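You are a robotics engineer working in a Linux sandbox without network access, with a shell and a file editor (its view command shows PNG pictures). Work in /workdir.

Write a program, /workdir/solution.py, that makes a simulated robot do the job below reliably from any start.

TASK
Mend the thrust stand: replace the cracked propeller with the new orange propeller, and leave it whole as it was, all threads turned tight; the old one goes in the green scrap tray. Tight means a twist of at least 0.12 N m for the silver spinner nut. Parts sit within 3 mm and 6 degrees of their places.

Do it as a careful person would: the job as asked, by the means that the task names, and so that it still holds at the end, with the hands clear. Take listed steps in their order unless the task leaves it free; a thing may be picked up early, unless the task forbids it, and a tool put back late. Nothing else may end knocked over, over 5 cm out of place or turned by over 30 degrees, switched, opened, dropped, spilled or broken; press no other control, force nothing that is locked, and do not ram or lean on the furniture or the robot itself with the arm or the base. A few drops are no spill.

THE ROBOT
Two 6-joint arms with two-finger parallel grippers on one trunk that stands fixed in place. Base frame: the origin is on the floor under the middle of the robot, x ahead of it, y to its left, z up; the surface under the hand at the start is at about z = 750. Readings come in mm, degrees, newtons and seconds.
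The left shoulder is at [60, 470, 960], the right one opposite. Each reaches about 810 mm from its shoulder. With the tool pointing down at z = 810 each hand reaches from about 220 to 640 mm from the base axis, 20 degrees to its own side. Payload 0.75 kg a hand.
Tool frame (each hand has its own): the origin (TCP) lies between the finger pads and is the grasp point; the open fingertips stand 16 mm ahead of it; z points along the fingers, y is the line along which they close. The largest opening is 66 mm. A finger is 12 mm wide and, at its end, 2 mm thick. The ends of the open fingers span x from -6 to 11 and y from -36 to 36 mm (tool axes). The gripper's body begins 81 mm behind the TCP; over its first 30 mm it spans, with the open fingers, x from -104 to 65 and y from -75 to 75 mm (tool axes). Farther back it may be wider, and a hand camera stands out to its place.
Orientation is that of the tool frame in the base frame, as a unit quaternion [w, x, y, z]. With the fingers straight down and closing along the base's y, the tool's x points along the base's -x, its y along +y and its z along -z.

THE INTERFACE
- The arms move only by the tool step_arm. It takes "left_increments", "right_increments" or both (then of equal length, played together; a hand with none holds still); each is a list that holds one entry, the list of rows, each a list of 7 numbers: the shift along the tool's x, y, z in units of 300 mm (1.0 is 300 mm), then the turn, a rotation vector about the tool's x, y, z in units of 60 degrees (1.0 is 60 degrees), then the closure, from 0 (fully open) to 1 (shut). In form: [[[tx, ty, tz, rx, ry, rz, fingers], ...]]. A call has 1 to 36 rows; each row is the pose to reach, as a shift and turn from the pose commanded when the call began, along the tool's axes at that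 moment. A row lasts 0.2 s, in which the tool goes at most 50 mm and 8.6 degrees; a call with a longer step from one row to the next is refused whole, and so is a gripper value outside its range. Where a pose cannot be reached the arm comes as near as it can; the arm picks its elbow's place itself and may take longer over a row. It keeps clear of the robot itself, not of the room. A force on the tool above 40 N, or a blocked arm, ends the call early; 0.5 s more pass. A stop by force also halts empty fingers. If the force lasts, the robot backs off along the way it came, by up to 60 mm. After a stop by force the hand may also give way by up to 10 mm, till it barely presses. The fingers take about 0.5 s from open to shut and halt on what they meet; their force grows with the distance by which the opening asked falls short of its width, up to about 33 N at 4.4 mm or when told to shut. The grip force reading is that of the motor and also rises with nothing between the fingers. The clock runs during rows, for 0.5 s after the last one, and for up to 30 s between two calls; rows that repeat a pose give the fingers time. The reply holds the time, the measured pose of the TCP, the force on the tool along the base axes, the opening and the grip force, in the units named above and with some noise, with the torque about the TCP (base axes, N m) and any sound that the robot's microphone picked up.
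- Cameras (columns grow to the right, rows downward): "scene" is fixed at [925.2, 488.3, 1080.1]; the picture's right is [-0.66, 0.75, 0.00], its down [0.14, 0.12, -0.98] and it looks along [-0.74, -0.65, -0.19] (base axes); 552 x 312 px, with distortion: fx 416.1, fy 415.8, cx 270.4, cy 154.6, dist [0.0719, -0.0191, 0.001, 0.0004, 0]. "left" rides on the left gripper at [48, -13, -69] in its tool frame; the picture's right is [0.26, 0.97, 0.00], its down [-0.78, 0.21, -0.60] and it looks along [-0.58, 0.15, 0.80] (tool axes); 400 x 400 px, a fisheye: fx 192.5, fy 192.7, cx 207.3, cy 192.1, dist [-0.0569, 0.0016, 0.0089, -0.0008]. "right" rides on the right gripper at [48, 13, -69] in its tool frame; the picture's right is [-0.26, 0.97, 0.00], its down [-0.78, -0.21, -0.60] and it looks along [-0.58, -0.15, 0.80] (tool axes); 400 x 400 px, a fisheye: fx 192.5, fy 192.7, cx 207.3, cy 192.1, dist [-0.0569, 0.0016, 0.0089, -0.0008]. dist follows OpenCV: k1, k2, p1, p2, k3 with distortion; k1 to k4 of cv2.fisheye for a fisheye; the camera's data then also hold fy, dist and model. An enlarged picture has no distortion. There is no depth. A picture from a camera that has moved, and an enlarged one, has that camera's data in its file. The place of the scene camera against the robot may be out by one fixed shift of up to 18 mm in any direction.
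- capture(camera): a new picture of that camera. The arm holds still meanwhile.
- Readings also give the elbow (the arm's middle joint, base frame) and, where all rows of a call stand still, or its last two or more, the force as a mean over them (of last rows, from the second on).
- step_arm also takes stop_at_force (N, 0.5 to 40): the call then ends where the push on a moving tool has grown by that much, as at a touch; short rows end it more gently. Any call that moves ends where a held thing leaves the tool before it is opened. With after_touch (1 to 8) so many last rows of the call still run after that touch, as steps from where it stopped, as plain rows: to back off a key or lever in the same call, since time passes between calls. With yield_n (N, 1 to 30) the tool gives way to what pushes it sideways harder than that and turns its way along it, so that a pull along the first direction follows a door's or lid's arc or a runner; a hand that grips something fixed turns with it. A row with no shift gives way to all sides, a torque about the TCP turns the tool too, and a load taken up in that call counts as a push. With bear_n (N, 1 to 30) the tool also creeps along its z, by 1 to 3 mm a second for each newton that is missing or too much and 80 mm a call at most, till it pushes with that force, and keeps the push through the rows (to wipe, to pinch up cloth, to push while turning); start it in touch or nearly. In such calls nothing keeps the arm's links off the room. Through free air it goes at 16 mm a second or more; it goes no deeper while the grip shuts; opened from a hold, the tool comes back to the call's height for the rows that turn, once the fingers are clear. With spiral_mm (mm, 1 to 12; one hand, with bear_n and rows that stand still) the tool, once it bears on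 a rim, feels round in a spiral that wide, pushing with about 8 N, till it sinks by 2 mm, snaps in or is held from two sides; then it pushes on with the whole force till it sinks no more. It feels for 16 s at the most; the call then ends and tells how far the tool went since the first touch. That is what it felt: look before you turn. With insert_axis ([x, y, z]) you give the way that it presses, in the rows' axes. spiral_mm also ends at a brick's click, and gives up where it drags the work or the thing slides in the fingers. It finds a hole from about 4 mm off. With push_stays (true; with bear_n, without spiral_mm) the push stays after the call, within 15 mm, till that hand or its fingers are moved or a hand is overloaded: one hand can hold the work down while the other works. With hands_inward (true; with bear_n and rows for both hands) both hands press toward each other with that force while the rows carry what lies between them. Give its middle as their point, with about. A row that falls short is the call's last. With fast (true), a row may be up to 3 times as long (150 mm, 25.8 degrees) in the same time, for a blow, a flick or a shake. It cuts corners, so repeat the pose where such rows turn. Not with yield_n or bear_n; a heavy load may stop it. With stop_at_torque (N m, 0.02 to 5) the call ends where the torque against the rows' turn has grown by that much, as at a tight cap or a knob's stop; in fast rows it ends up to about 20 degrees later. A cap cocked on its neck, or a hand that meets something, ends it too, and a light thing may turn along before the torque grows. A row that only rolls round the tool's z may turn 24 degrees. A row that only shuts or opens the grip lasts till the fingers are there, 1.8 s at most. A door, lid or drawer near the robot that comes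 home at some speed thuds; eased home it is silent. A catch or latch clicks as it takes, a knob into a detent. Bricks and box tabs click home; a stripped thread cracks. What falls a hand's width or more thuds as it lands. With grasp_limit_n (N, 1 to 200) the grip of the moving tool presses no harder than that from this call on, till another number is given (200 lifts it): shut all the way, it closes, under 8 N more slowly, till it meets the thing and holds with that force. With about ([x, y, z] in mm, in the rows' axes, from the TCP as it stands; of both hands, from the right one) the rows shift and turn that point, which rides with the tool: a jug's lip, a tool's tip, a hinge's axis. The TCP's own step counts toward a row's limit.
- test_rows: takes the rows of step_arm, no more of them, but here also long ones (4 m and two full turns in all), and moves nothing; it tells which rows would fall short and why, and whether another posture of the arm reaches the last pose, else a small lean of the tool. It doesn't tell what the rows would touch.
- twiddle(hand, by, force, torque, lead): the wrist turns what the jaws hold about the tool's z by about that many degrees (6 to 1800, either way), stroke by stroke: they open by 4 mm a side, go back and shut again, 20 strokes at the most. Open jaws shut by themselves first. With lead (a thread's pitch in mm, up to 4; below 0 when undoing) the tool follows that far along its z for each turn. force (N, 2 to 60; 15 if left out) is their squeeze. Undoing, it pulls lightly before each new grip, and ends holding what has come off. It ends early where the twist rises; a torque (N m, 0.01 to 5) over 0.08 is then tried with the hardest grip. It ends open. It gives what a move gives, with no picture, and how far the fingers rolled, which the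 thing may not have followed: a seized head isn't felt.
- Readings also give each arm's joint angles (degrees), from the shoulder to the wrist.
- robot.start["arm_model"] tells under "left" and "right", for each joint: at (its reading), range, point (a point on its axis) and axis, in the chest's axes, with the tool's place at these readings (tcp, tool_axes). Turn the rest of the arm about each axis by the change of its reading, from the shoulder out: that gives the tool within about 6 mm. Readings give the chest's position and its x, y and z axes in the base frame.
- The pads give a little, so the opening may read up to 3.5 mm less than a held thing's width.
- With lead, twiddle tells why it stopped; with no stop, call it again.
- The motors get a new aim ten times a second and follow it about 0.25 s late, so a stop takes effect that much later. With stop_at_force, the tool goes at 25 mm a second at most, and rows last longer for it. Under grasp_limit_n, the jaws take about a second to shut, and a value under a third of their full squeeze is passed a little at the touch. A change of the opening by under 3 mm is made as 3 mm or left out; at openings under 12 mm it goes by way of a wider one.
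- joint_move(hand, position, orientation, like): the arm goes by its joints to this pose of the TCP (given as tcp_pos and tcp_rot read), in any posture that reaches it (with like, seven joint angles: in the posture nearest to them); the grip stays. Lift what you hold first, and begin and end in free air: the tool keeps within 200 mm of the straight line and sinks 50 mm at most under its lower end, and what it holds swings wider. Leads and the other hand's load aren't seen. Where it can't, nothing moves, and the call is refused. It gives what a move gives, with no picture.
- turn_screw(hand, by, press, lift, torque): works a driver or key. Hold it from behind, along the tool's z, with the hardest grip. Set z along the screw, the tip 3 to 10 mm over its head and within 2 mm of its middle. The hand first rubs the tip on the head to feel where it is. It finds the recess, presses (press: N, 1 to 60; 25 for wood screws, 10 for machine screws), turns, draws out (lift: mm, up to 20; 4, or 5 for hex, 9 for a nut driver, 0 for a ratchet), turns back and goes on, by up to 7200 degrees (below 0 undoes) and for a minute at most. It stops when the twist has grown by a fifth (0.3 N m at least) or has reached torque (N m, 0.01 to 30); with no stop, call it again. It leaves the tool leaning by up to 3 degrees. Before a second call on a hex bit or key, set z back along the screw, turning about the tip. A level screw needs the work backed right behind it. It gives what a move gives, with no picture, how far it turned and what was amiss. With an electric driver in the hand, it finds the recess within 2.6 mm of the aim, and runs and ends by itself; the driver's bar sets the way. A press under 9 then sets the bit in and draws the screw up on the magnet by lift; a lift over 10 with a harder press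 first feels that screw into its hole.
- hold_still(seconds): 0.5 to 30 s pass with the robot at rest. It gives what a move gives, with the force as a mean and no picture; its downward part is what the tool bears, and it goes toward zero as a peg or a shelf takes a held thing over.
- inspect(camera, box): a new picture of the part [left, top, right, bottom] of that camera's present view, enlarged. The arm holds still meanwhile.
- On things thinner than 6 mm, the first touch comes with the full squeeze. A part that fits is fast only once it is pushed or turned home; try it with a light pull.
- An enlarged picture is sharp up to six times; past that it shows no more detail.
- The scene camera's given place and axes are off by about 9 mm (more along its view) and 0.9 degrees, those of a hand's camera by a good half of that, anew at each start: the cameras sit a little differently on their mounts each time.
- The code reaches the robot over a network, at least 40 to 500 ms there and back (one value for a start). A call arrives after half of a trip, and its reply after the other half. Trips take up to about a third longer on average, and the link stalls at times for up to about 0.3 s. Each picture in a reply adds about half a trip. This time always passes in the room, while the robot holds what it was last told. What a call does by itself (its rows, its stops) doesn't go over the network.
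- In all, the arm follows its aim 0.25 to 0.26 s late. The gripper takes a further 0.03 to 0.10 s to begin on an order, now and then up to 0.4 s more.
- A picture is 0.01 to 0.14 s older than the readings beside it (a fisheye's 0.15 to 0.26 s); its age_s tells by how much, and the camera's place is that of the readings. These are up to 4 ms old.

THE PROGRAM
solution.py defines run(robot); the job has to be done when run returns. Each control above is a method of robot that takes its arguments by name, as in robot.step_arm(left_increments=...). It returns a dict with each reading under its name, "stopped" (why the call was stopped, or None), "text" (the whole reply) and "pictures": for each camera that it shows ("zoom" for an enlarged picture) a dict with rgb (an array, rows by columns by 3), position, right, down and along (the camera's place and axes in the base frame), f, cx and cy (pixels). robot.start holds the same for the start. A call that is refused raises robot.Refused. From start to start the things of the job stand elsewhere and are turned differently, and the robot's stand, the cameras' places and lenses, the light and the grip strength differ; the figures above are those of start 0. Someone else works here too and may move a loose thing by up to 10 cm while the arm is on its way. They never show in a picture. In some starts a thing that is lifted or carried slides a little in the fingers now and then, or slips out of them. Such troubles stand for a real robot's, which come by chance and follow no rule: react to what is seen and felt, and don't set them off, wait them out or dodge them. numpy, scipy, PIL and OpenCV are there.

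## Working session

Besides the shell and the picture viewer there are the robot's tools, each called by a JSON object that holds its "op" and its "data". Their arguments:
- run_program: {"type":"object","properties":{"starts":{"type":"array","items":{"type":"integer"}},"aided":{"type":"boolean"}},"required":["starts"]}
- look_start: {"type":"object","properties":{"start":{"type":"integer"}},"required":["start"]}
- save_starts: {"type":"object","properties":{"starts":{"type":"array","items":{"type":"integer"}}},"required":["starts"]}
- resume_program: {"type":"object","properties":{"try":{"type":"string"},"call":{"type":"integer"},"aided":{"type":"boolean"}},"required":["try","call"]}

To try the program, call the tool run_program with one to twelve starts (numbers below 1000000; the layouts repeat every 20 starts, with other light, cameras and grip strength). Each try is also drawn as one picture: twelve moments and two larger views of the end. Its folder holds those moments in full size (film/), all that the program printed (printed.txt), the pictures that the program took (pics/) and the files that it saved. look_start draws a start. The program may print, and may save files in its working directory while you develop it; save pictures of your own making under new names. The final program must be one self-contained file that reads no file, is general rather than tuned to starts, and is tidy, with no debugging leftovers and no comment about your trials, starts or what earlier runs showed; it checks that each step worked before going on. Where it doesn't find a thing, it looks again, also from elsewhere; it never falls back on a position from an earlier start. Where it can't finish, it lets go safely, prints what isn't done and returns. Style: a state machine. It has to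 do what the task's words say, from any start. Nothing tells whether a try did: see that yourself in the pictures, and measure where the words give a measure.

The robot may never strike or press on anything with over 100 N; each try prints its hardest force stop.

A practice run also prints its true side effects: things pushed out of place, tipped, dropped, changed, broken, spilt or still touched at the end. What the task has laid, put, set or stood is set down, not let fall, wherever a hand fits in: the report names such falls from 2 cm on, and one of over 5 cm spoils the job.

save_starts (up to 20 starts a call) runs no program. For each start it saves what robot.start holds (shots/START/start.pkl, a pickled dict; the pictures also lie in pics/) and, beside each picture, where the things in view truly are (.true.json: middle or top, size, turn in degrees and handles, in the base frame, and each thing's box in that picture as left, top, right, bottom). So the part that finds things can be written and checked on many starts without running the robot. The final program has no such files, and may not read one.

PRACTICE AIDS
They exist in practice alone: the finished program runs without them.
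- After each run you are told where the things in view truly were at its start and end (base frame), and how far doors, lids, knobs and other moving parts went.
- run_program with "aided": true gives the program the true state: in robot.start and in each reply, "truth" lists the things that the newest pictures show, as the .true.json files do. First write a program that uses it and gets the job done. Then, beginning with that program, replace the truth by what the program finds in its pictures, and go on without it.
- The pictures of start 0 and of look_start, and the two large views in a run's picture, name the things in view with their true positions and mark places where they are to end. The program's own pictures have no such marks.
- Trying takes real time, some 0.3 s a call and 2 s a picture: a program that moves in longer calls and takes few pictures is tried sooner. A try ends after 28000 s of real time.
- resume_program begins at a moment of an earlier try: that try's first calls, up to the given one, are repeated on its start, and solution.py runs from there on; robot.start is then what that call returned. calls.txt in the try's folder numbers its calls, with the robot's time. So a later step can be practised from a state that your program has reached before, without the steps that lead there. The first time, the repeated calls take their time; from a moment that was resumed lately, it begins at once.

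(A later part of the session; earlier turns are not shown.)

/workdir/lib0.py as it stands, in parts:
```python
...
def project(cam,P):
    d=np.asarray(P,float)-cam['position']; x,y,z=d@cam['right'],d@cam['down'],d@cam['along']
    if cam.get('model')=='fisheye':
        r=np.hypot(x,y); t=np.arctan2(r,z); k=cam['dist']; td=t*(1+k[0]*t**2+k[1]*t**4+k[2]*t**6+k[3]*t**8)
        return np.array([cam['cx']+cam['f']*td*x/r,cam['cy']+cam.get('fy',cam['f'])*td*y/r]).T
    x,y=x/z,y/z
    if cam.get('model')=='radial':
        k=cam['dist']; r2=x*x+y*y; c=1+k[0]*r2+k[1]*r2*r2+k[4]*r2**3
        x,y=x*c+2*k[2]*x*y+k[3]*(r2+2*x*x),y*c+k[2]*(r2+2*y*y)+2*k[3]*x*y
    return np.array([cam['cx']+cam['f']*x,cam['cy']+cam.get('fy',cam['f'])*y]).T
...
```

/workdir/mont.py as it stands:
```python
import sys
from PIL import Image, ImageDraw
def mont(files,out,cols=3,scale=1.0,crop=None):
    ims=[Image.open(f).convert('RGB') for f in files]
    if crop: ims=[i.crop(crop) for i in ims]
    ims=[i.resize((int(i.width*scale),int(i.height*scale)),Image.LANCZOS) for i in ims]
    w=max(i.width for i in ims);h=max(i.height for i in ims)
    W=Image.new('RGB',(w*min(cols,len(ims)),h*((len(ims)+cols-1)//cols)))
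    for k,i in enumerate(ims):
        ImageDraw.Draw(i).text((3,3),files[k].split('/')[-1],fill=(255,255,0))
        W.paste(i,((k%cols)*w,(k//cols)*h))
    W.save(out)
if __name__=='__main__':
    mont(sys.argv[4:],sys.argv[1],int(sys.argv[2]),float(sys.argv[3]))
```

{"op": "run_program", "data": {"starts": [7,14,19], "aided": true}}

```text
start 7: the program ran to its end; ended at 83 s after 70 calls; force stops 0; side effects: none; picture: runs/004_start7/film.png
truly, at the start (base frame, mm): new orange propeller middle [327.0, 176.0, 772.0], turned 24.0 degrees; blue thrust washer middle [325.0, 30.0, 848.0], turned -90.0 degrees; silver spinner nut middle [325.0, 30.0, 867.0], turned -90.0 degrees; cracked propeller middle [325.0, 30.0, 839.0], turned -90.0 degrees; green scrap tray top [346.0, -190.0, 754.0], turned -89.0 degrees; propeller peg middle [327.0, 176.0, 763.0], turned -66.0 degrees; thrust stand middle [325.0, 30.0, 806.0], turned -90.0 degrees; green scrap tray middle [346.0, -190.0, 761.0], turned -89.0 degrees; red propeller nut middle [586.0, -179.0, 947.0], turned -90.0 degrees; motor bell middle [586.0, -179.0, 925.0], turned to 0.0 degrees (shut 0.0, open 360.0); roll stick middle [295.0, 402.0, 816.0], turned to -0.0 degrees (shut -25.0, open 25.0); long-nose pliers middle [595.0, -205.0, 759.0], turned -85.0 degrees; pliers handle middle [612.0, -189.0, 759.0], turned to -0.0 degrees (shut 0.0, open 35.0); transmitter power button middle [295.0, 450.0, 792.0], slid to -0.0 (shut 0.0, open 2.0); radio transmitter middle [317.0, 450.0, 771.0], turned -90.0 degrees; blue spudger middle [652.0, -143.0, 757.0], turned -106.0 degrees
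truly, at the end (base frame, mm): new orange propeller middle [327.0, 176.0, 772.0], turned 24.0 degrees; blue thrust washer middle [325.0, 30.0, 848.0], turned -90.0 degrees; silver spinner nut middle [325.0, 30.0, 867.0], turned -90.0 degrees; cracked propeller middle [325.0, 30.0, 839.0], turned -90.0 degrees; green scrap tray top [346.0, -190.0, 754.0], turned -89.0 degrees; roll stick middle [295.0, 402.0, 816.0], turned to -0.0 degrees (shut -25.0, open 25.0); green scrap tray middle [346.0, -190.0, 761.0], turned -89.0 degrees; propeller peg middle [327.0, 176.0, 763.0], turned -66.0 degrees; transmitter power button middle [295.0, 450.0, 792.0], slid to -0.0 (shut 0.0, open 2.0); radio transmitter middle [317.0, 450.0, 771.0], turned -90.0 degrees; red propeller nut middle [586.0, -179.0, 947.0], turned -90.0 degrees; throttle stick middle [283.0, 498.0, 813.0], turned to -25.0 degrees (shut -25.0, open 25.0); motor bell middle [586.0, -179.0, 925.0], turned to 0.0 degrees (shut 0.0, open 360.0); thrust stand middle [325.0, 30.0, 806.0], turned -90.0 degrees; arming switch middle [350.0, 519.0, 806.0], turned to -25.0 degrees (shut -25.0, open 25.0); long-nose pliers middle [595.0, -205.0, 759.0], turned -85.0 degrees
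truly, parts that move: motor bell turns from 0 (shut) to 360 (open) degrees: 0 at the start, 0 to 0 on the way, 0 at the end; roll stick turns from -25 (shut) to 25 (open) degrees: -0 at the start, -0 to -0 on the way, -0 at the end; pliers handle turns from 0 (shut) to 35 (open) degrees: -0 at the start, -0 to -0 on the way, -0 at the end; transmitter power button slides from 0 (shut) to 2 (open) mm: -0 at the start, -0 to -0 on the way, -0 at the end; motor bell turns from 0 (shut) to 360 (open) degrees: 0 at the start, 0 to 0 on the way, 0 at the end; motor bell turns from 0 (shut) to 360 (open) degrees: 0 at the start, 0 to 0 on the way, 0 at the end; throttle stick turns from -25 (shut) to 25 (open) degrees: -25 at the start, -25 to -25 on the way, -25 at the end; tare button slides from 0 (shut) to 2 (open) mm: -0 at the start, -0 to -0 on the way, -0 at the end

start 14: the program ran to its end; ended at 89 s after 70 calls; force stops 0; side effects: none; picture: runs/004_start14/film.png
truly, at the start (base frame, mm): new orange propeller middle [313.0, 168.0, 772.0], turned -33.0 degrees; blue thrust washer middle [325.0, 30.0, 848.0], turned -90.0 degrees; silver spinner nut middle [325.0, 30.0, 867.0], turned -90.0 degrees; cracked propeller middle [325.0, 30.0, 839.0], turned -90.0 degrees; green scrap tray top [310.0, -142.0, 754.0], turned -80.0 degrees; green scrap tray middle [310.0, -142.0, 761.0], turned -80.0 degrees; red propeller nut middle [586.0, -180.0, 947.0], turned -90.0 degrees; motor bell middle [586.0, -180.0, 925.0], turned to 0.0 degrees (shut 0.0, open 360.0); thrust stand middle [325.0, 30.0, 806.0], turned -90.0 degrees; propeller peg middle [313.0, 168.0, 763.0], turned -123.0 degrees; roll stick middle [295.0, 402.0,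 816.0], turned to -0.0 degrees (shut -25.0, open 25.0); long-nose pliers middle [595.0, -205.0, 759.0], turned -85.0 degrees; pliers handle middle [612.0, -189.0, 759.0], turned to -0.0 degrees (shut 0.0, open 35.0); transmitter power button middle [295.0, 450.0, 792.0], slid to -0.0 (shut 0.0, open 2.0); radio transmitter middle [318.0, 450.0, 771.0], turned -90.0 degrees; blue spudger middle [652.0, -143.0, 757.0], turned -106.0 degrees
truly, at the end (base frame, mm): new orange propeller middle [313.0, 168.0, 772.0], turned -33.0 degrees; blue thrust washer middle [325.0, 30.0, 848.0], turned -90.0 degrees; silver spinner nut middle [325.0, 30.0, 867.0], turned -90.0 degrees; cracked propeller middle [325.0, 30.0, 839.0], turned -90.0 degrees; green scrap tray top [310.0, -142.0, 754.0], turned -80.0 degrees; roll stick middle [295.0, 402.0, 816.0], turned to -0.0 degrees (shut -25.0, open 25.0); propeller peg middle [313.0, 168.0, 763.0], turned -123.0 degrees; green scrap tray middle [310.0, -142.0, 761.0], turned -80.0 degrees; transmitter power button middle [295.0, 450.0, 792.0], slid to -0.0 (shut 0.0, open 2.0); radio transmitter middle [318.0, 450.0, 771.0], turned -90.0 degrees; throttle stick middle [283.0, 498.0, 813.0], turned to -25.0 degrees (shut -25.0, open 25.0); red propeller nut middle [586.0, -180.0, 947.0], turned -90.0 degrees; motor bell middle [586.0, -180.0, 925.0], turned to 0.0 degrees (shut 0.0, open 360.0); arming switch middle [350.0, 518.0, 806.0], turned to -25.0 degrees (shut -25.0, open 25.0); thrust stand middle [325.0, 30.0, 806.0], turned -90.0 degrees; long-nose pliers middle [595.0, -205.0, 759.0], turned -85.0 degrees
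truly, parts that move: motor bell turns from 0 (shut) to 360 (open) degrees: 0 at the start, 0 to 0 on the way, 0 at the end; roll stick turns from -25 (shut) to 25 (open) degrees: -0 at the start, -0 to -0 on the way, -0 at the end; pliers handle turns from 0 (shut) to 35 (open) degrees: -0 at the start, -0 to -0 on the way, -0 at the end; transmitter power button slides from 0 (shut) to 2 (open) mm: -0 at the start, -0 to -0 on the way, -0 at the end; motor bell turns from 0 (shut) to 360 (open) degrees: 0 at the start, 0 to 0 on the way, 0 at the end; motor bell turns from 0 (shut) to 360 (open) degrees: 0 at the start, 0 to 0 on the way, 0 at the end; throttle stick turns from -25 (shut) to 25 (open) degrees: -25 at the start, -25 to -25 on the way, -25 at the end; arming switch turns from -25 (shut) to 25 (open) degrees: -25 at the start, -25 to -25 on the way, -25 at the end

start 19: the program ran to its end; ended at 78 s after 70 calls; force stops 0; side effects: none; picture: runs/004_start19/film.png
truly, at the start (base frame, mm): new orange propeller middle [391.0, 176.0, 772.0], turned 9.0 degrees; blue thrust washer middle [325.0, 30.0, 848.0], turned -90.0 degrees; silver spinner nut middle [325.0, 30.0, 867.0], turned -90.0 degrees; cracked propeller middle [325.0, 30.0, 839.0], turned -90.0 degrees; green scrap tray top [371.0, -163.0, 754.0], turned -82.0 degrees; green scrap tray middle [371.0, -163.0, 761.0], turned -82.0 degrees; red propeller nut middle [586.0, -180.0, 947.0], turned -90.0 degrees; motor bell middle [586.0, -180.0, 925.0], turned to 0.0 degrees (shut 0.0, open 360.0); propeller peg middle [391.0, 176.0, 763.0], turned -81.0 degrees; thrust stand middle [325.0, 30.0, 806.0], turned -90.0 degrees; roll stick middle [295.0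, 402.0, 816.0], turned to -0.0 degrees (shut -25.0, open 25.0); transmitter power button middle [295.0, 450.0, 792.0], slid to -0.0 (shut 0.0, open 2.0); radio transmitter middle [318.0, 450.0, 771.0], turned -90.0 degrees; throttle stick middle [283.0, 498.0, 813.0], turned to -25.0 degrees (shut -25.0, open 25.0); long-nose pliers middle [595.0, -205.0, 759.0], turned -85.0 degrees; arming switch middle [350.0, 518.0, 806.0], turned to -25.0 degrees (shut -25.0, open 25.0)
truly, at the end (base frame, mm): new orange propeller middle [391.0, 176.0, 772.0], turned 9.0 degrees; blue thrust washer middle [325.0, 30.0, 848.0], turned -90.0 degrees; silver spinner nut middle [325.0, 30.0, 867.0], turned -90.0 degrees; cracked propeller middle [325.0, 30.0, 839.0], turned -90.0 degrees; green scrap tray top [371.0, -163.0, 754.0], turned -82.0 degrees; roll stick middle [295.0, 402.0, 816.0], turned to -0.0 degrees (shut -25.0, open 25.0); green scrap tray middle [371.0, -163.0, 761.0], turned -82.0 degrees; transmitter power button middle [295.0, 450.0, 792.0], slid to -0.0 (shut 0.0, open 2.0); propeller peg middle [391.0, 176.0, 763.0], turned -81.0 degrees; radio transmitter middle [318.0, 450.0, 771.0], turned -90.0 degrees; throttle stick middle [283.0, 498.0, 813.0], turned to -25.0 degrees (shut -25.0, open 25.0); red propeller nut middle [586.0, -180.0, 947.0], turned -90.0 degrees; motor bell middle [586.0, -180.0, 925.0], turned to 0.0 degrees (shut 0.0, open 360.0); arming switch middle [350.0, 518.0, 806.0], turned to -25.0 degrees (shut -25.0, open 25.0); thrust stand middle [325.0, 30.0, 806.0], turned -90.0 degrees; tare button middle [482.0, 475.0, 772.0], slid to -0.0 (shut 0.0, open 2.0)
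truly, parts that move: motor bell turns from 0 (shut) to 360 (open) degrees: 0 at the start, 0 to 0 on the way, 0 at the end; roll stick turns from -25 (shut) to 25 (open) degrees: -0 at the start, -0 to -0 on the way, -0 at the end; transmitter power button slides from 0 (shut) to 2 (open) mm: -0 at the start, -0 to -0 on the way, -0 at the end; throttle stick turns from -25 (shut) to 25 (open) degrees: -25 at the start, -25 to -25 on the way, -25 at the end; arming switch turns from -25 (shut) to 25 (open) degrees: -25 at the start, -25 to -25 on the way, -25 at the end; tare button slides from 0 (shut) to 2 (open) mm: -0 at the start, -0 to -0 on the way, -0 at the end; motor bell turns from 0 (shut) to 360 (open) degrees: 0 at the start, 0 to 0 on the way, 0 at the end; motor bell turns from 0 (shut) to 360 (open) degrees: 0 at the start, 0 to 0 on the way, 0 at the end
```

```bash
cd /workdir; ls runs/004_start7/pics/*.png | xargs -n1 basename | tr '\n' ' '; python3 mont.py tmp/a.png 2 1.6 runs/004_start7/pics/001_zoom.png runs/004_start7/pics/002_zoom.png runs/004_start19/pics/001_zoom.png runs/004_start19/pics/002_zoom.png;  python3 mont.py tmp/b.png 5 0.9 $(ls runs/004_start7/pics/*.png | sed -n 6,22p)
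```

```text
000_left.png 000_right.png 000_scene.png 001_zoom.png 002_zoom.png 005_left.png 006_zoom.png 009_left.png 010_zoom.png 012_left.png 013_zoom.png 016_left.png 017_zoom.png 019_left.png 022_left.png 025_left.png 029_left.png 030_zoom.png 034_zoom.png 036_zoom.png 038_zoom.png 041_zoom.png 046_right.png 047_zoom.png 049_right.png 050_zoom.png 053_right.png 054_zoom.png 057_right.png 058_zoom.png 060_right.png 063_right.png 066_right.png 070_right.png 071_zoom.png 075_zoom.png 077_zoom.png 079_zoom.png 082_zoom.png 
```

View /workdir/tmp/a.png

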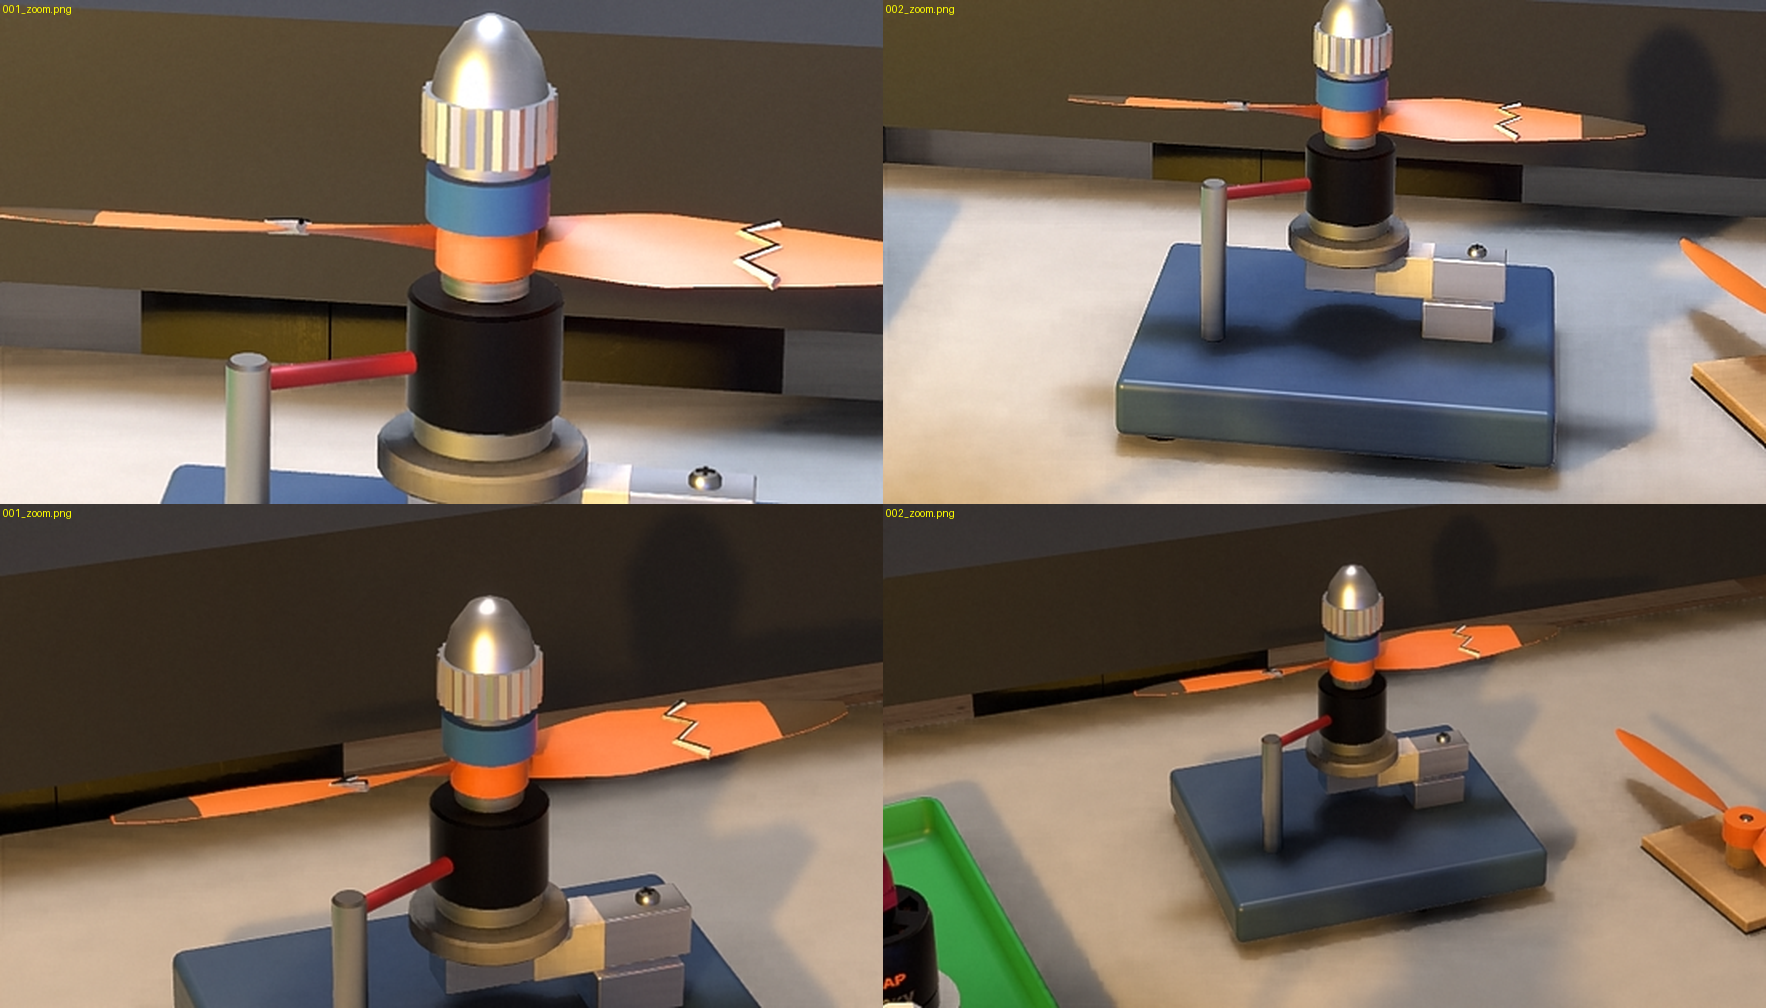

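View /workdir/tmp/b.png

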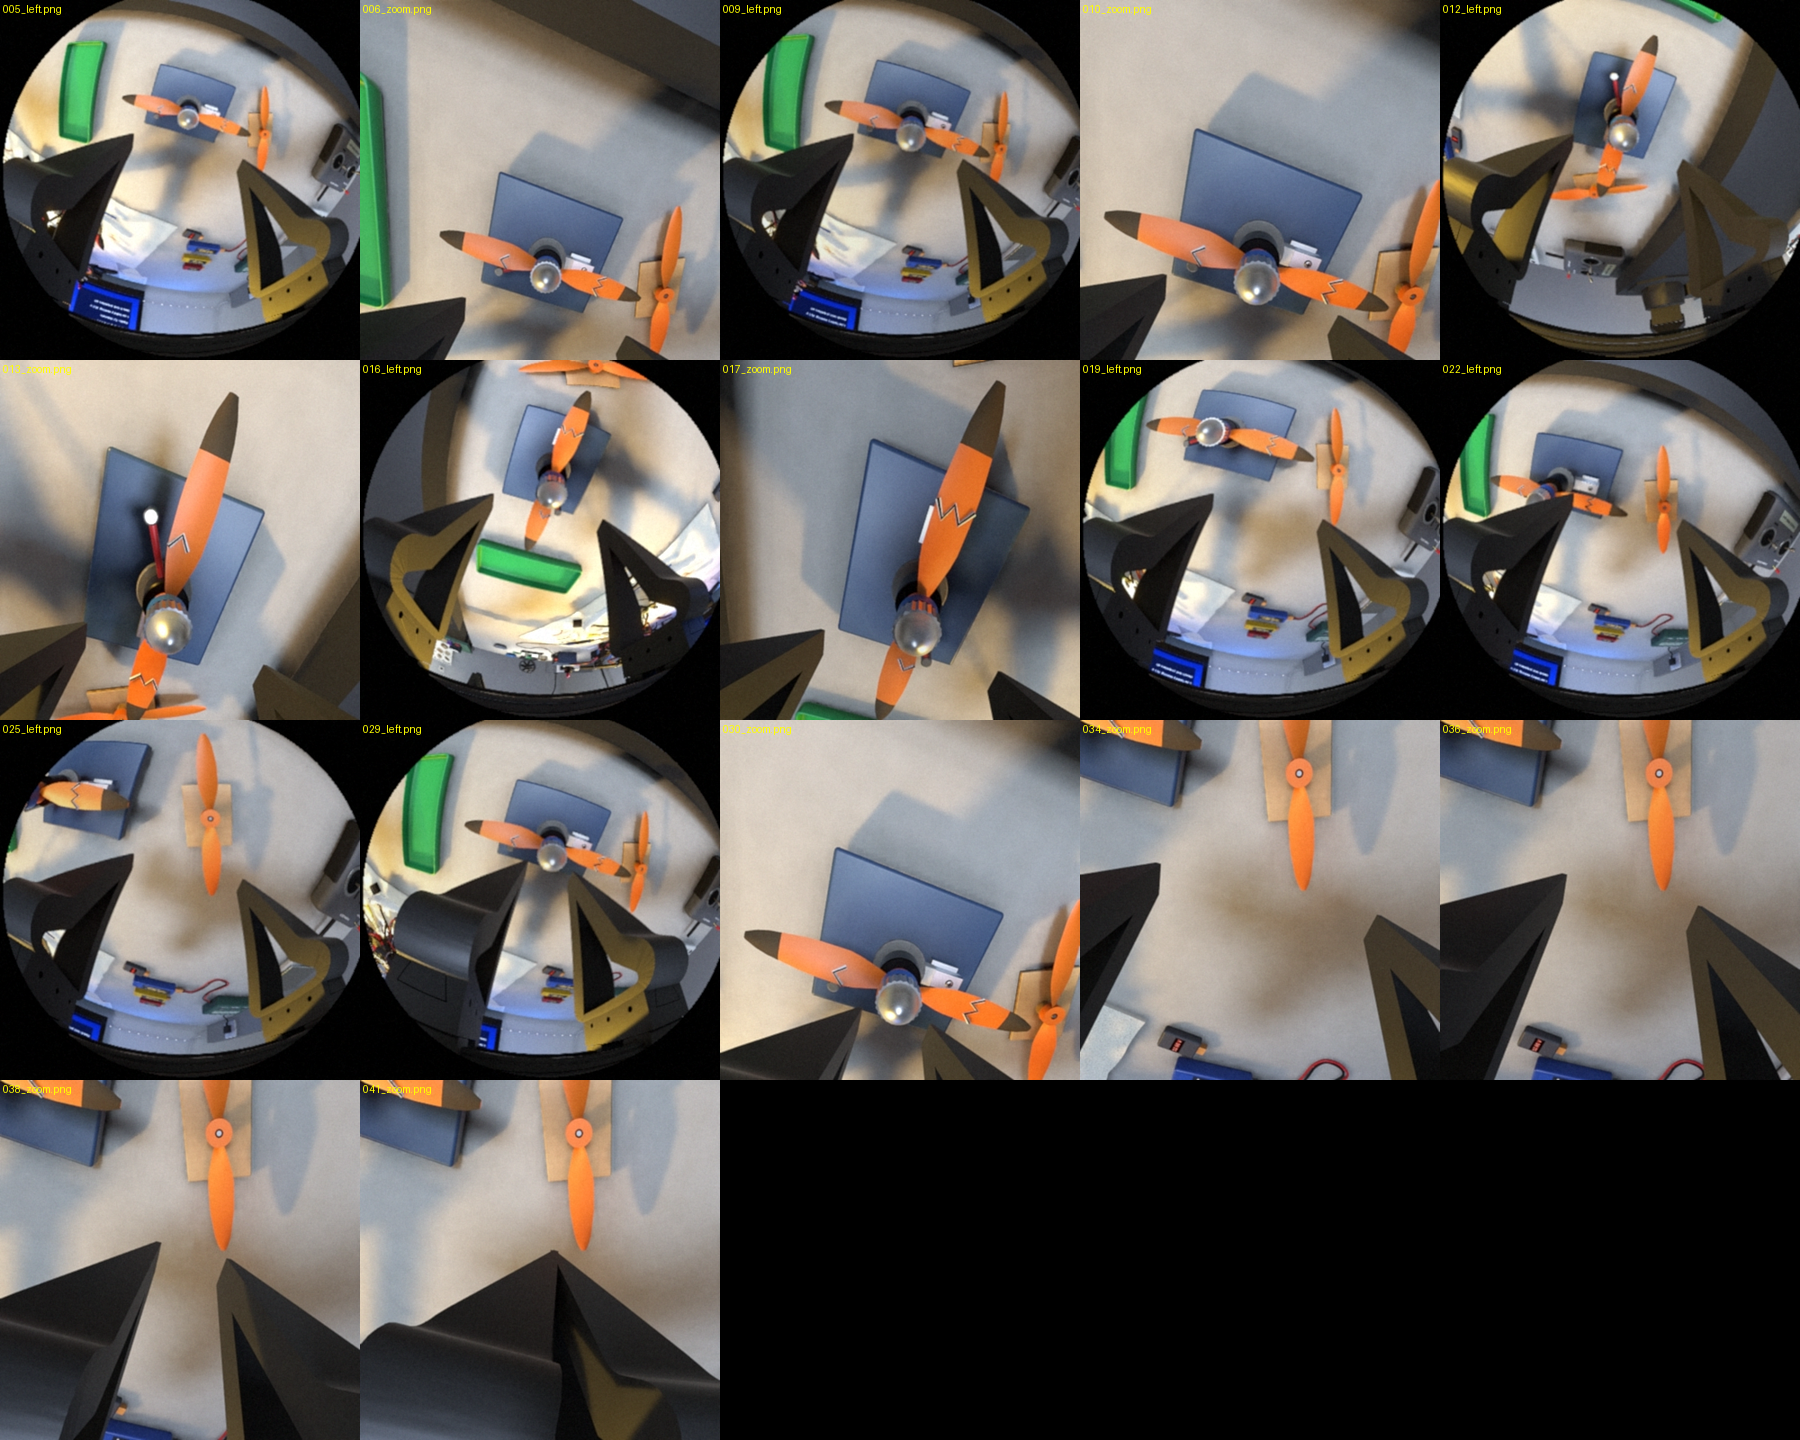

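```bash
cd /workdir; cat > vis0.py <<'E'
import numpy as np, cv2, pickle
from scipy.spatial.transform import Rotation as Rot
from lib0 import *
def frame(R=None,p=(0,0,0)):
    T=np.eye(4); T[:3,3]=p
    if R is not None: T[:3,:3]=R
    return T
def inv(T): return frame(T[:3,:3].T,-T[:3,:3].T@T[:3,3])
def apply(T,P): return np.asarray(P,float)@T[:3,:3].T+T[:3,3]
def unit(v): return v/np.linalg.norm(v,axis=-1,keepdims=True)
class View:
    def __init__(s,pic):
        s.pic=pic; s.rgb=pic['rgb'].astype(np.float32); s.h,s.w=s.rgb.shape[:2]
        s.T=frame(Rot.from_matrix(np.array([pic['right'],pic['down'],pic['along']]).T).as_matrix(),pic['position'])
        s.c=dict(pic,position=np.zeros(3),right=np.array([1.,0,0]),down=np.array([0,1.,0]),along=np.array([0,0,1.]))
    def px(s,P): return project(s.c,P)
def box_outline(eye,half,z0,z1,rho,n=24):
    out=[]
    lo=np.array([-half[0]+rho,-half[1]+rho,z0+rho]); hi=np.array([half[0]-rho,half[1]-rho,z1-rho])
    for a in range(3):
        b,c=[k for k in range(3) if k!=a]
        for sb in(-1,1):
            for sc in(-1,1):
                m=n if a<2 else 3
                P=np.zeros((m,3)); P[:,a]=np.linspace(lo[a],hi[a],m+2)[1:-1]; P[:,b]=hi[b] if sb>0 else lo[b]; P[:,c]=hi[c] if sc>0 else lo[c]
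                t=np.eye(3)[a]; N=unit(np.cross(t,P[0]-eye))
                if N[b]*sb<0: N=-N
                if N[c]*sc<0: continue
                out.append((P+rho*N,np.tile(t,(m,1)),np.tile(N,(m,1)),'plate'+('T' if (a<2 and sc>0) else 'B' if a<2 else 'V')))
    return out
def cyl_outline(eye,r,z0,z1,name,n=48):
    a=np.arange(n)*2*np.pi/n; D=np.c_[np.cos(a),np.sin(a),0*a]; Tn=np.c_[-np.sin(a),np.cos(a),0*a]
    near=D@eye>r; out=[]
    out.append((D[~near]*r+[0,0,z1],Tn[~near],D[~near],name+'T'))
    out.append((D[near]*r+[0,0,z1],Tn[near],D[near],name+'I'))
    out.append((D[near]*r+[0,0,z0],Tn[near],D[near],name+'B'))
    d=np.hypot(*eye[:2])
    if d>r:
        for sg in(-1,1):
            b=np.arctan2(eye[1],eye[0])+sg*np.arccos(r/d); N=np.array([np.cos(b),np.sin(b),0]); m=max(2,int((z1-z0)/3))
            out.append((N*r+np.linspace(z0,z1,m+2)[1:-1,None]*[0,0,1],np.tile([0,0,1.],(m,1)),np.tile(N,(m,1)),name+'S'))
    return out
def hidden(eye,P,cyls):
    H=np.zeros(len(P),bool); D=eye-P
    for r,z0,z1 in cyls:
        t0=np.clip((z0-P[:,2])/D[:,2],0,1); t1=np.clip((z1-P[:,2])/D[:,2],0,1)
        t=np.clip(-(P[:,:2]*D[:,:2]).sum(1)/(D[:,:2]**2).sum(1),t0,t1)
        H|=(t1>t0+1e-6)&(np.linalg.norm(P[:,:2]+t[:,None]*D[:,:2],axis=1)<r-0.15)
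    return H
G=dict(px=55,py=65,pz0=3,pz1=20,rho=3,dr=19,dz0=48,dz1=53,br=14,bz0=58,bz1=81,hr=9.5,wr=11,nr=11.7,nz0=105.5,nz1=118)
def stand_edges(eye,G):
    cy=[('disc',G['dr'],G['dz0'],G['dz1']),('bell',G['br'],G['bz0'],G['bz1']),('hub',G['hr'],85,94),('wash',G['wr'],94,103),('nut',G['nr'],G['nz0'],G['nz1'])]
    E=box_outline(eye,(G['px'],G['py']),G['pz0'],G['pz1'],G['rho'])
    for nm,r,a,b in cy: E+=cyl_outline(eye,r,a,b,nm)
    P,T,N=[np.concatenate([e[k] for e in E]) for k in range(3)]; L=np.concatenate([[e[3]]*len(e[0]) for e in E if len(e[0])])
    vis=~hidden(eye,P,[c[1:] for c in cy]+[(10,118,123),(7,123,128)])
    D=eye-P; X=P+D*((89.5-P[:,2])/D[:,2])[:,None]
    vis&=~((P[:,2]<89)&(np.abs(X[:,0])<np.interp(np.abs(X[:,1]),[0,10,35,89],[0,6,13,9]))&(np.abs(X[:,1])<92))
    return P,T,N,L,vis
def profiles(v,T,P,Tn,N,rng,step=.5):
    u=v.px(apply(T,P)); t=unit(v.px(apply(T,P+.2*Tn))-u); n=np.c_[t[:,1],-t[:,0]]
    n*=np.sign(((v.px(apply(T,P+.2*N))-u)*n).sum(1))[:,None]
    s=np.arange(-rng,rng+.01,step); X=(u[:,None]+s[None,:,None]*n[:,None]).astype(np.float32)
    pr=sum(cv2.remap(v.rgb,*np.moveaxis(X+(k*t[:,None]).astype(np.float32),-1,0).copy(),cv2.INTER_LINEAR,borderMode=cv2.BORDER_REPLICATE) for k in(-1,0,1))/3
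    ok=(u>2).all(1)&(u<[v.w-3,v.h-3]).all(1)
    return u,n,s,pr,ok
def peaks(s,g,sig):
    w=g*np.exp(-.5*(s/sig)**2); loc=np.zeros_like(g,bool); loc[:,1:-1]=(g[:,1:-1]>=g[:,:-2])&(g[:,1:-1]>g[:,2:])
    k=np.clip(np.argmax(np.where(loc,w,0),1),1,len(s)-2); i=np.arange(len(g))
    a,b,c=g[i,k-1],g[i,k],g[i,k+1]
    return s[k]+(s[1]-s[0])*np.clip(.5*(a-c)/np.minimum(a-2*b+c,-1e-6),-1,1),np.where(loc[i,k],b,0)
def measure(v,T,P,Tn,N,rng):
    u,n,s,pr,ok=profiles(v,T,P,Tn,N,rng+1.5)
    d=(pr[:,4:]-pr[:,:-4]+pr[:,3:-1]-pr[:,1:-3]); g=np.linalg.norm(d,axis=2); s=s[2:-2]
    off,st=peaks(s,g,rng*.7)
    return u+off[:,None]*n,n,np.where(ok,np.clip(st/40,0,1)*(st>10),0)
def twist(x): return frame(Rot.from_rotvec(x[3:]).as_matrix(),x[:3])
def draw(v,T,P,sc=2,col=(0,255,0),im=None):
    if im is None: im=cv2.resize(v.rgb.astype(np.uint8),None,fx=sc,fy=sc,interpolation=cv2.INTER_CUBIC)
    for u in v.px(apply(T,P)):
        if np.abs(u).max()<3000: cv2.circle(im,tuple(int(round(a*16)) for a in (u+.5)*sc-.5),16,col,-1,cv2.LINE_AA,4)
    return im
def fit(v,T,edges,rngs=(8,6,4,3,2,2,2),use=None):
    for rng in rngs:
        eye=inv(T)[:3,3]; P,Tn,N,L,vis=edges(eye)
        if use is not None: vis=vis&np.isin(L,use)
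        P,Tn,N=P[vis],Tn[vis],N[vis]
        q,n,w=measure(v,T,P,Tn,N,rng)
        for it in range(4):
            f=lambda x:((v.px(apply(T@twist(x),P))-q)*n).sum(1)
            r=f(np.zeros(6)); J=np.array([(f(np.eye(6)[k]*e)-r)/e for k,e in enumerate([.01]*3+[1e-4]*3)]).T
            W=w/(1+(r/(rng*.25))**2)**2
            H=J.T@(J*W[:,None])+np.diag([1/25]*3+[400]*3)*rng/4
            T=T@twist(-np.linalg.solve(H,J.T@(W*r)))
    return T,((np.abs(r)<1)&(w>0)).mean()
def coarse(v,T,P,Tn,N,rad,step=2):
    im=cv2.GaussianBlur(np.log(v.rgb[...,0]+20),(0,0),step*.9); gx,gy=cv2.Sobel(im,-1,1,0)/8,cv2.Sobel(im,-1,0,1)/8
    best=(-1,None); c=apply(T,P.mean(0))
    sh=np.stack(np.meshgrid(*[np.arange(-rad,rad+1,step)]*2),-1).reshape(-1,2)
    for roll in(-6,-3,0,3,6):
        for sc in(.9,.95,1,1.05,1.1):
            T1=frame(Rot.from_rotvec(unit(c)*roll,degrees=True).as_matrix(),c*(sc-1))@T
            u,n,*_=profiles(v,T1,P,Tn,N,1)
            X=np.moveaxis((u[None]+sh[:,None]).astype(np.float32),-1,0).copy()
            S=np.clip(cv2.remap(gx,*X,cv2.INTER_LINEAR)*n[:,0]+cv2.remap(gy,*X,cv2.INTER_LINEAR)*n[:,1],-.02,.15/step).mean(1)
            k=S.argmax()
            if S[k]>best[0]: best=(S[k],T1,u+sh[k])
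    _,T,q=best
    from scipy.optimize import least_squares
    r=least_squares(lambda x:np.r_[(v.px(apply(twist(x)@T,P))-q).ravel(),x[:3]/3],np.zeros(6),x_scale=[1,1,1,.01,.01,.01])
    return twist(r.x)@T,best[0]
E
cat > an2.py <<'E'
from vis0 import *
np.set_printoptions(precision=2,suppress=True,linewidth=200)
S=frame(None,[325,30,750]); recs=[]; ims=[]
for run in ['004_start7','004_start14','004_start19']:
    log=pickle.load(open(f'runs/{run}/log.pkl','rb')); prev=None
    for i,(tag,rep,cmd) in enumerate(log[1:]):
        for name,pic in rep.get('pictures',{}).items():
            if name=='zoom' and i>1 and log[i][0]!='cap': continue
            if i==0: continue
            v=View(pic); T=inv(v.T)@S
            P,Tn,N,L,vis=stand_edges(inv(T)[:3,3],G); k=np.char.startswith(L,'plate')&vis
            T,sc=coarse(v,T,P[k],Tn[k],N[k],30 if name!='zoom' else 60,2 if name!='zoom' else 3)
            T,q=fit(v,T,lambda e:stand_edges(e,G),use=['plateT','plateB','plateV','discT','discB','discS','bellB','bellS','bellT','nutT','nutS','washS','hubS']+(['washB','nutB','hubB'] if i==1 else []))
            C=S@inv(T); print(run,i,name,'score %.3f in %.2f'%(sc,q),'dpos',C[:3,3]-v.T[:3,3],'drot',Rot.from_matrix(C[:3,:3]@v.T[:3,:3].T).as_rotvec(degrees=True))
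            recs.append((run,i,name,pic,T,q))
            if i==1 or (name=='zoom' and run=='004_start7' and len(ims)<4):
                P,Tn,N,L,vis=stand_edges(inv(T)[:3,3],G); cv2.imwrite(f'tmp/o{len(ims)}.png',draw(v,T,P[vis])[...,::-1]); ims.append(1)
pickle.dump(recs,open('tmp/recs.pkl','wb'))
E
python3 an2.py | head -42; python3 mont.py tmp/a.png 2 0.8 tmp/o0.png tmp/o5.png tmp/o2.png tmp/o3.png
```

```text
004_start7 1 zoom score 0.039 in 0.76 dpos [-11.38 -11.89  -2.73] drot [ 0.34 -0.9  -0.25]
004_start7 4 left score 0.071 in 0.91 dpos [-2.82 -1.5   4.64] drot [-1.81  2.5   2.57]
004_start7 5 zoom score 0.049 in 0.96 dpos [-2.6  -0.77  5.38] drot [-2.08  2.72  2.46]
004_start7 7 left score 0.065 in 0.84 dpos [-4.92 -0.58  4.43] drot [-2.16  1.94  3.14]
004_start7 8 zoom score 0.047 in 0.88 dpos [-3.94 -0.99  4.97] drot [-2.17  2.32  3.03]
004_start7 10 left score 0.067 in 0.81 dpos [ 0.62 -0.37  3.77] drot [-1.98  1.68  2.94]
004_start7 11 zoom score 0.041 in 0.85 dpos [3.9  0.84 4.06] drot [-2.36  2.38  3.08]
004_start7 13 left score 0.059 in 0.86 dpos [-4.99  6.82  0.49] drot [-2.35  2.16  3.23]
004_start7 14 zoom score 0.040 in 0.84 dpos [-4.08  5.33  1.1 ] drot [-1.84  2.57  3.11]
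004_start7 16 left score 0.066 in 0.90 dpos [-3.29 -1.52  4.79] drot [-2.24  2.07  3.29]
004_start7 18 left score 0.064 in 0.83 dpos [-3.37 -1.72  4.92] drot [-2.15  2.46  3.44]
004_start7 21 left score 0.053 in 0.53 dpos [-3.61 -7.6   7.23] drot [-1.74  1.01  3.61]
004_start7 24 left score 0.061 in 0.86 dpos [-5.47 -1.28  4.49] drot [-2.04  1.72  3.03]
004_start7 25 zoom score 0.043 in 0.88 dpos [-3.42 -1.6   5.12] drot [-2.1   2.38  3.05]
004_start7 38 right score 0.069 in 0.94 dpos [-7.5   1.15  4.91] drot [2.74 0.04 2.87]
004_start7 39 zoom score 0.049 in 0.97 dpos [-7.47  1.63  6.83] drot [2.83 0.12 2.72]
004_start7 41 right score 0.062 in 0.91 dpos [-10.71   0.52   4.71] drot [ 2.8  -0.52  2.49]
004_start7 42 zoom score 0.043 in 0.87 dpos [-9.83 -0.3   5.12] drot [ 2.96 -0.12  2.4 ]
004_start7 44 right score 0.072 in 0.83 dpos [-2.32 -2.14  2.2 ] drot [ 2.57 -0.2   2.54]
004_start7 45 zoom score 0.047 in 0.82 dpos [-0.88 -0.7   2.84] drot [2.04 0.16 2.4 ]
004_start7 47 right score 0.061 in 0.84 dpos [-8.42 10.62  6.29] drot [ 2.15 -0.91  2.65]
004_start7 48 zoom score 0.042 in 0.61 dpos [ 2.33 -0.5   9.15] drot [5.32 2.05 2.67]
004_start7 50 right score 0.068 in 0.84 dpos [-10.    -1.09   4.1 ] drot [ 3.13 -0.67  2.43]
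004_start7 52 right score 0.062 in 0.82 dpos [-8.87  1.44  5.3 ] drot [2.61 0.14 2.2 ]
004_start7 55 right score 0.064 in 0.71 dpos [-10.16   1.07   4.34] drot [ 2.42 -1.11  1.88]
004_start7 58 right score 0.059 in 0.92 dpos [-10.66   0.09   4.63] drot [ 2.87 -0.44  2.52]
004_start7 59 zoom score 0.041 in 0.88 dpos [-9.83 -0.29  4.96] drot [ 2.92 -0.06  2.38]
004_start14 1 zoom score 0.037 in 0.66 dpos [-17.32   1.21  -9.47] drot [ 0.02 -0.04  0.34]
004_start14 4 left score 0.069 in 0.95 dpos [ 3.68  7.7  -0.48] drot [-0.28  2.43  1.03]
004_start14 5 zoom score 0.050 in 0.98 dpos [3.96 7.68 0.17] drot [-0.4   2.6   0.95]
004_start14 7 left score 0.067 in 0.96 dpos [ 2.91  7.28 -0.44] drot [-0.31  2.25  1.44]
004_start14 8 zoom score 0.048 in 0.94 dpos [ 2.85  7.32 -0.33] drot [-0.46  2.32  1.34]
004_start14 10 left score 0.065 in 0.94 dpos [ 2.98  5.91 -2.8 ] drot [0.04 2.53 1.48]
004_start14 11 zoom score 0.046 in 0.89 dpos [ 3.39  5.75 -2.88] drot [0.02 2.52 1.44]
004_start14 13 left score 0.062 in 0.87 dpos [ 3.78  7.37 -2.27] drot [-0.57  2.55  1.6 ]
004_start14 14 zoom score 0.042 in 0.91 dpos [ 4.27  6.97 -2.19] drot [-0.38  2.83  1.47]
004_start14 16 left score 0.068 in 0.95 dpos [ 2.46  5.9  -0.05] drot [-0.38  2.32  1.53]
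004_start14 18 left score 0.064 in 0.79 dpos [2.11 5.09 1.13] drot [0.16 2.41 1.87]
004_start14 21 left score 0.053 in 0.49 dpos [ 0.33 -6.91  6.06] drot [2.43 1.47 2.37]
004_start14 24 left score 0.064 in 0.95 dpos [ 2.38  7.26 -0.48] drot [-0.32  2.17  1.47]
004_start14 25 zoom score 0.046 in 0.96 dpos [ 2.75  7.22 -0.46] drot [-0.42  2.35  1.39]
004_start14 38 right score 0.068 in 0.95 dpos [-0.   -0.23  0.51] drot [ 1.39  2.76 -0.9 ]
```

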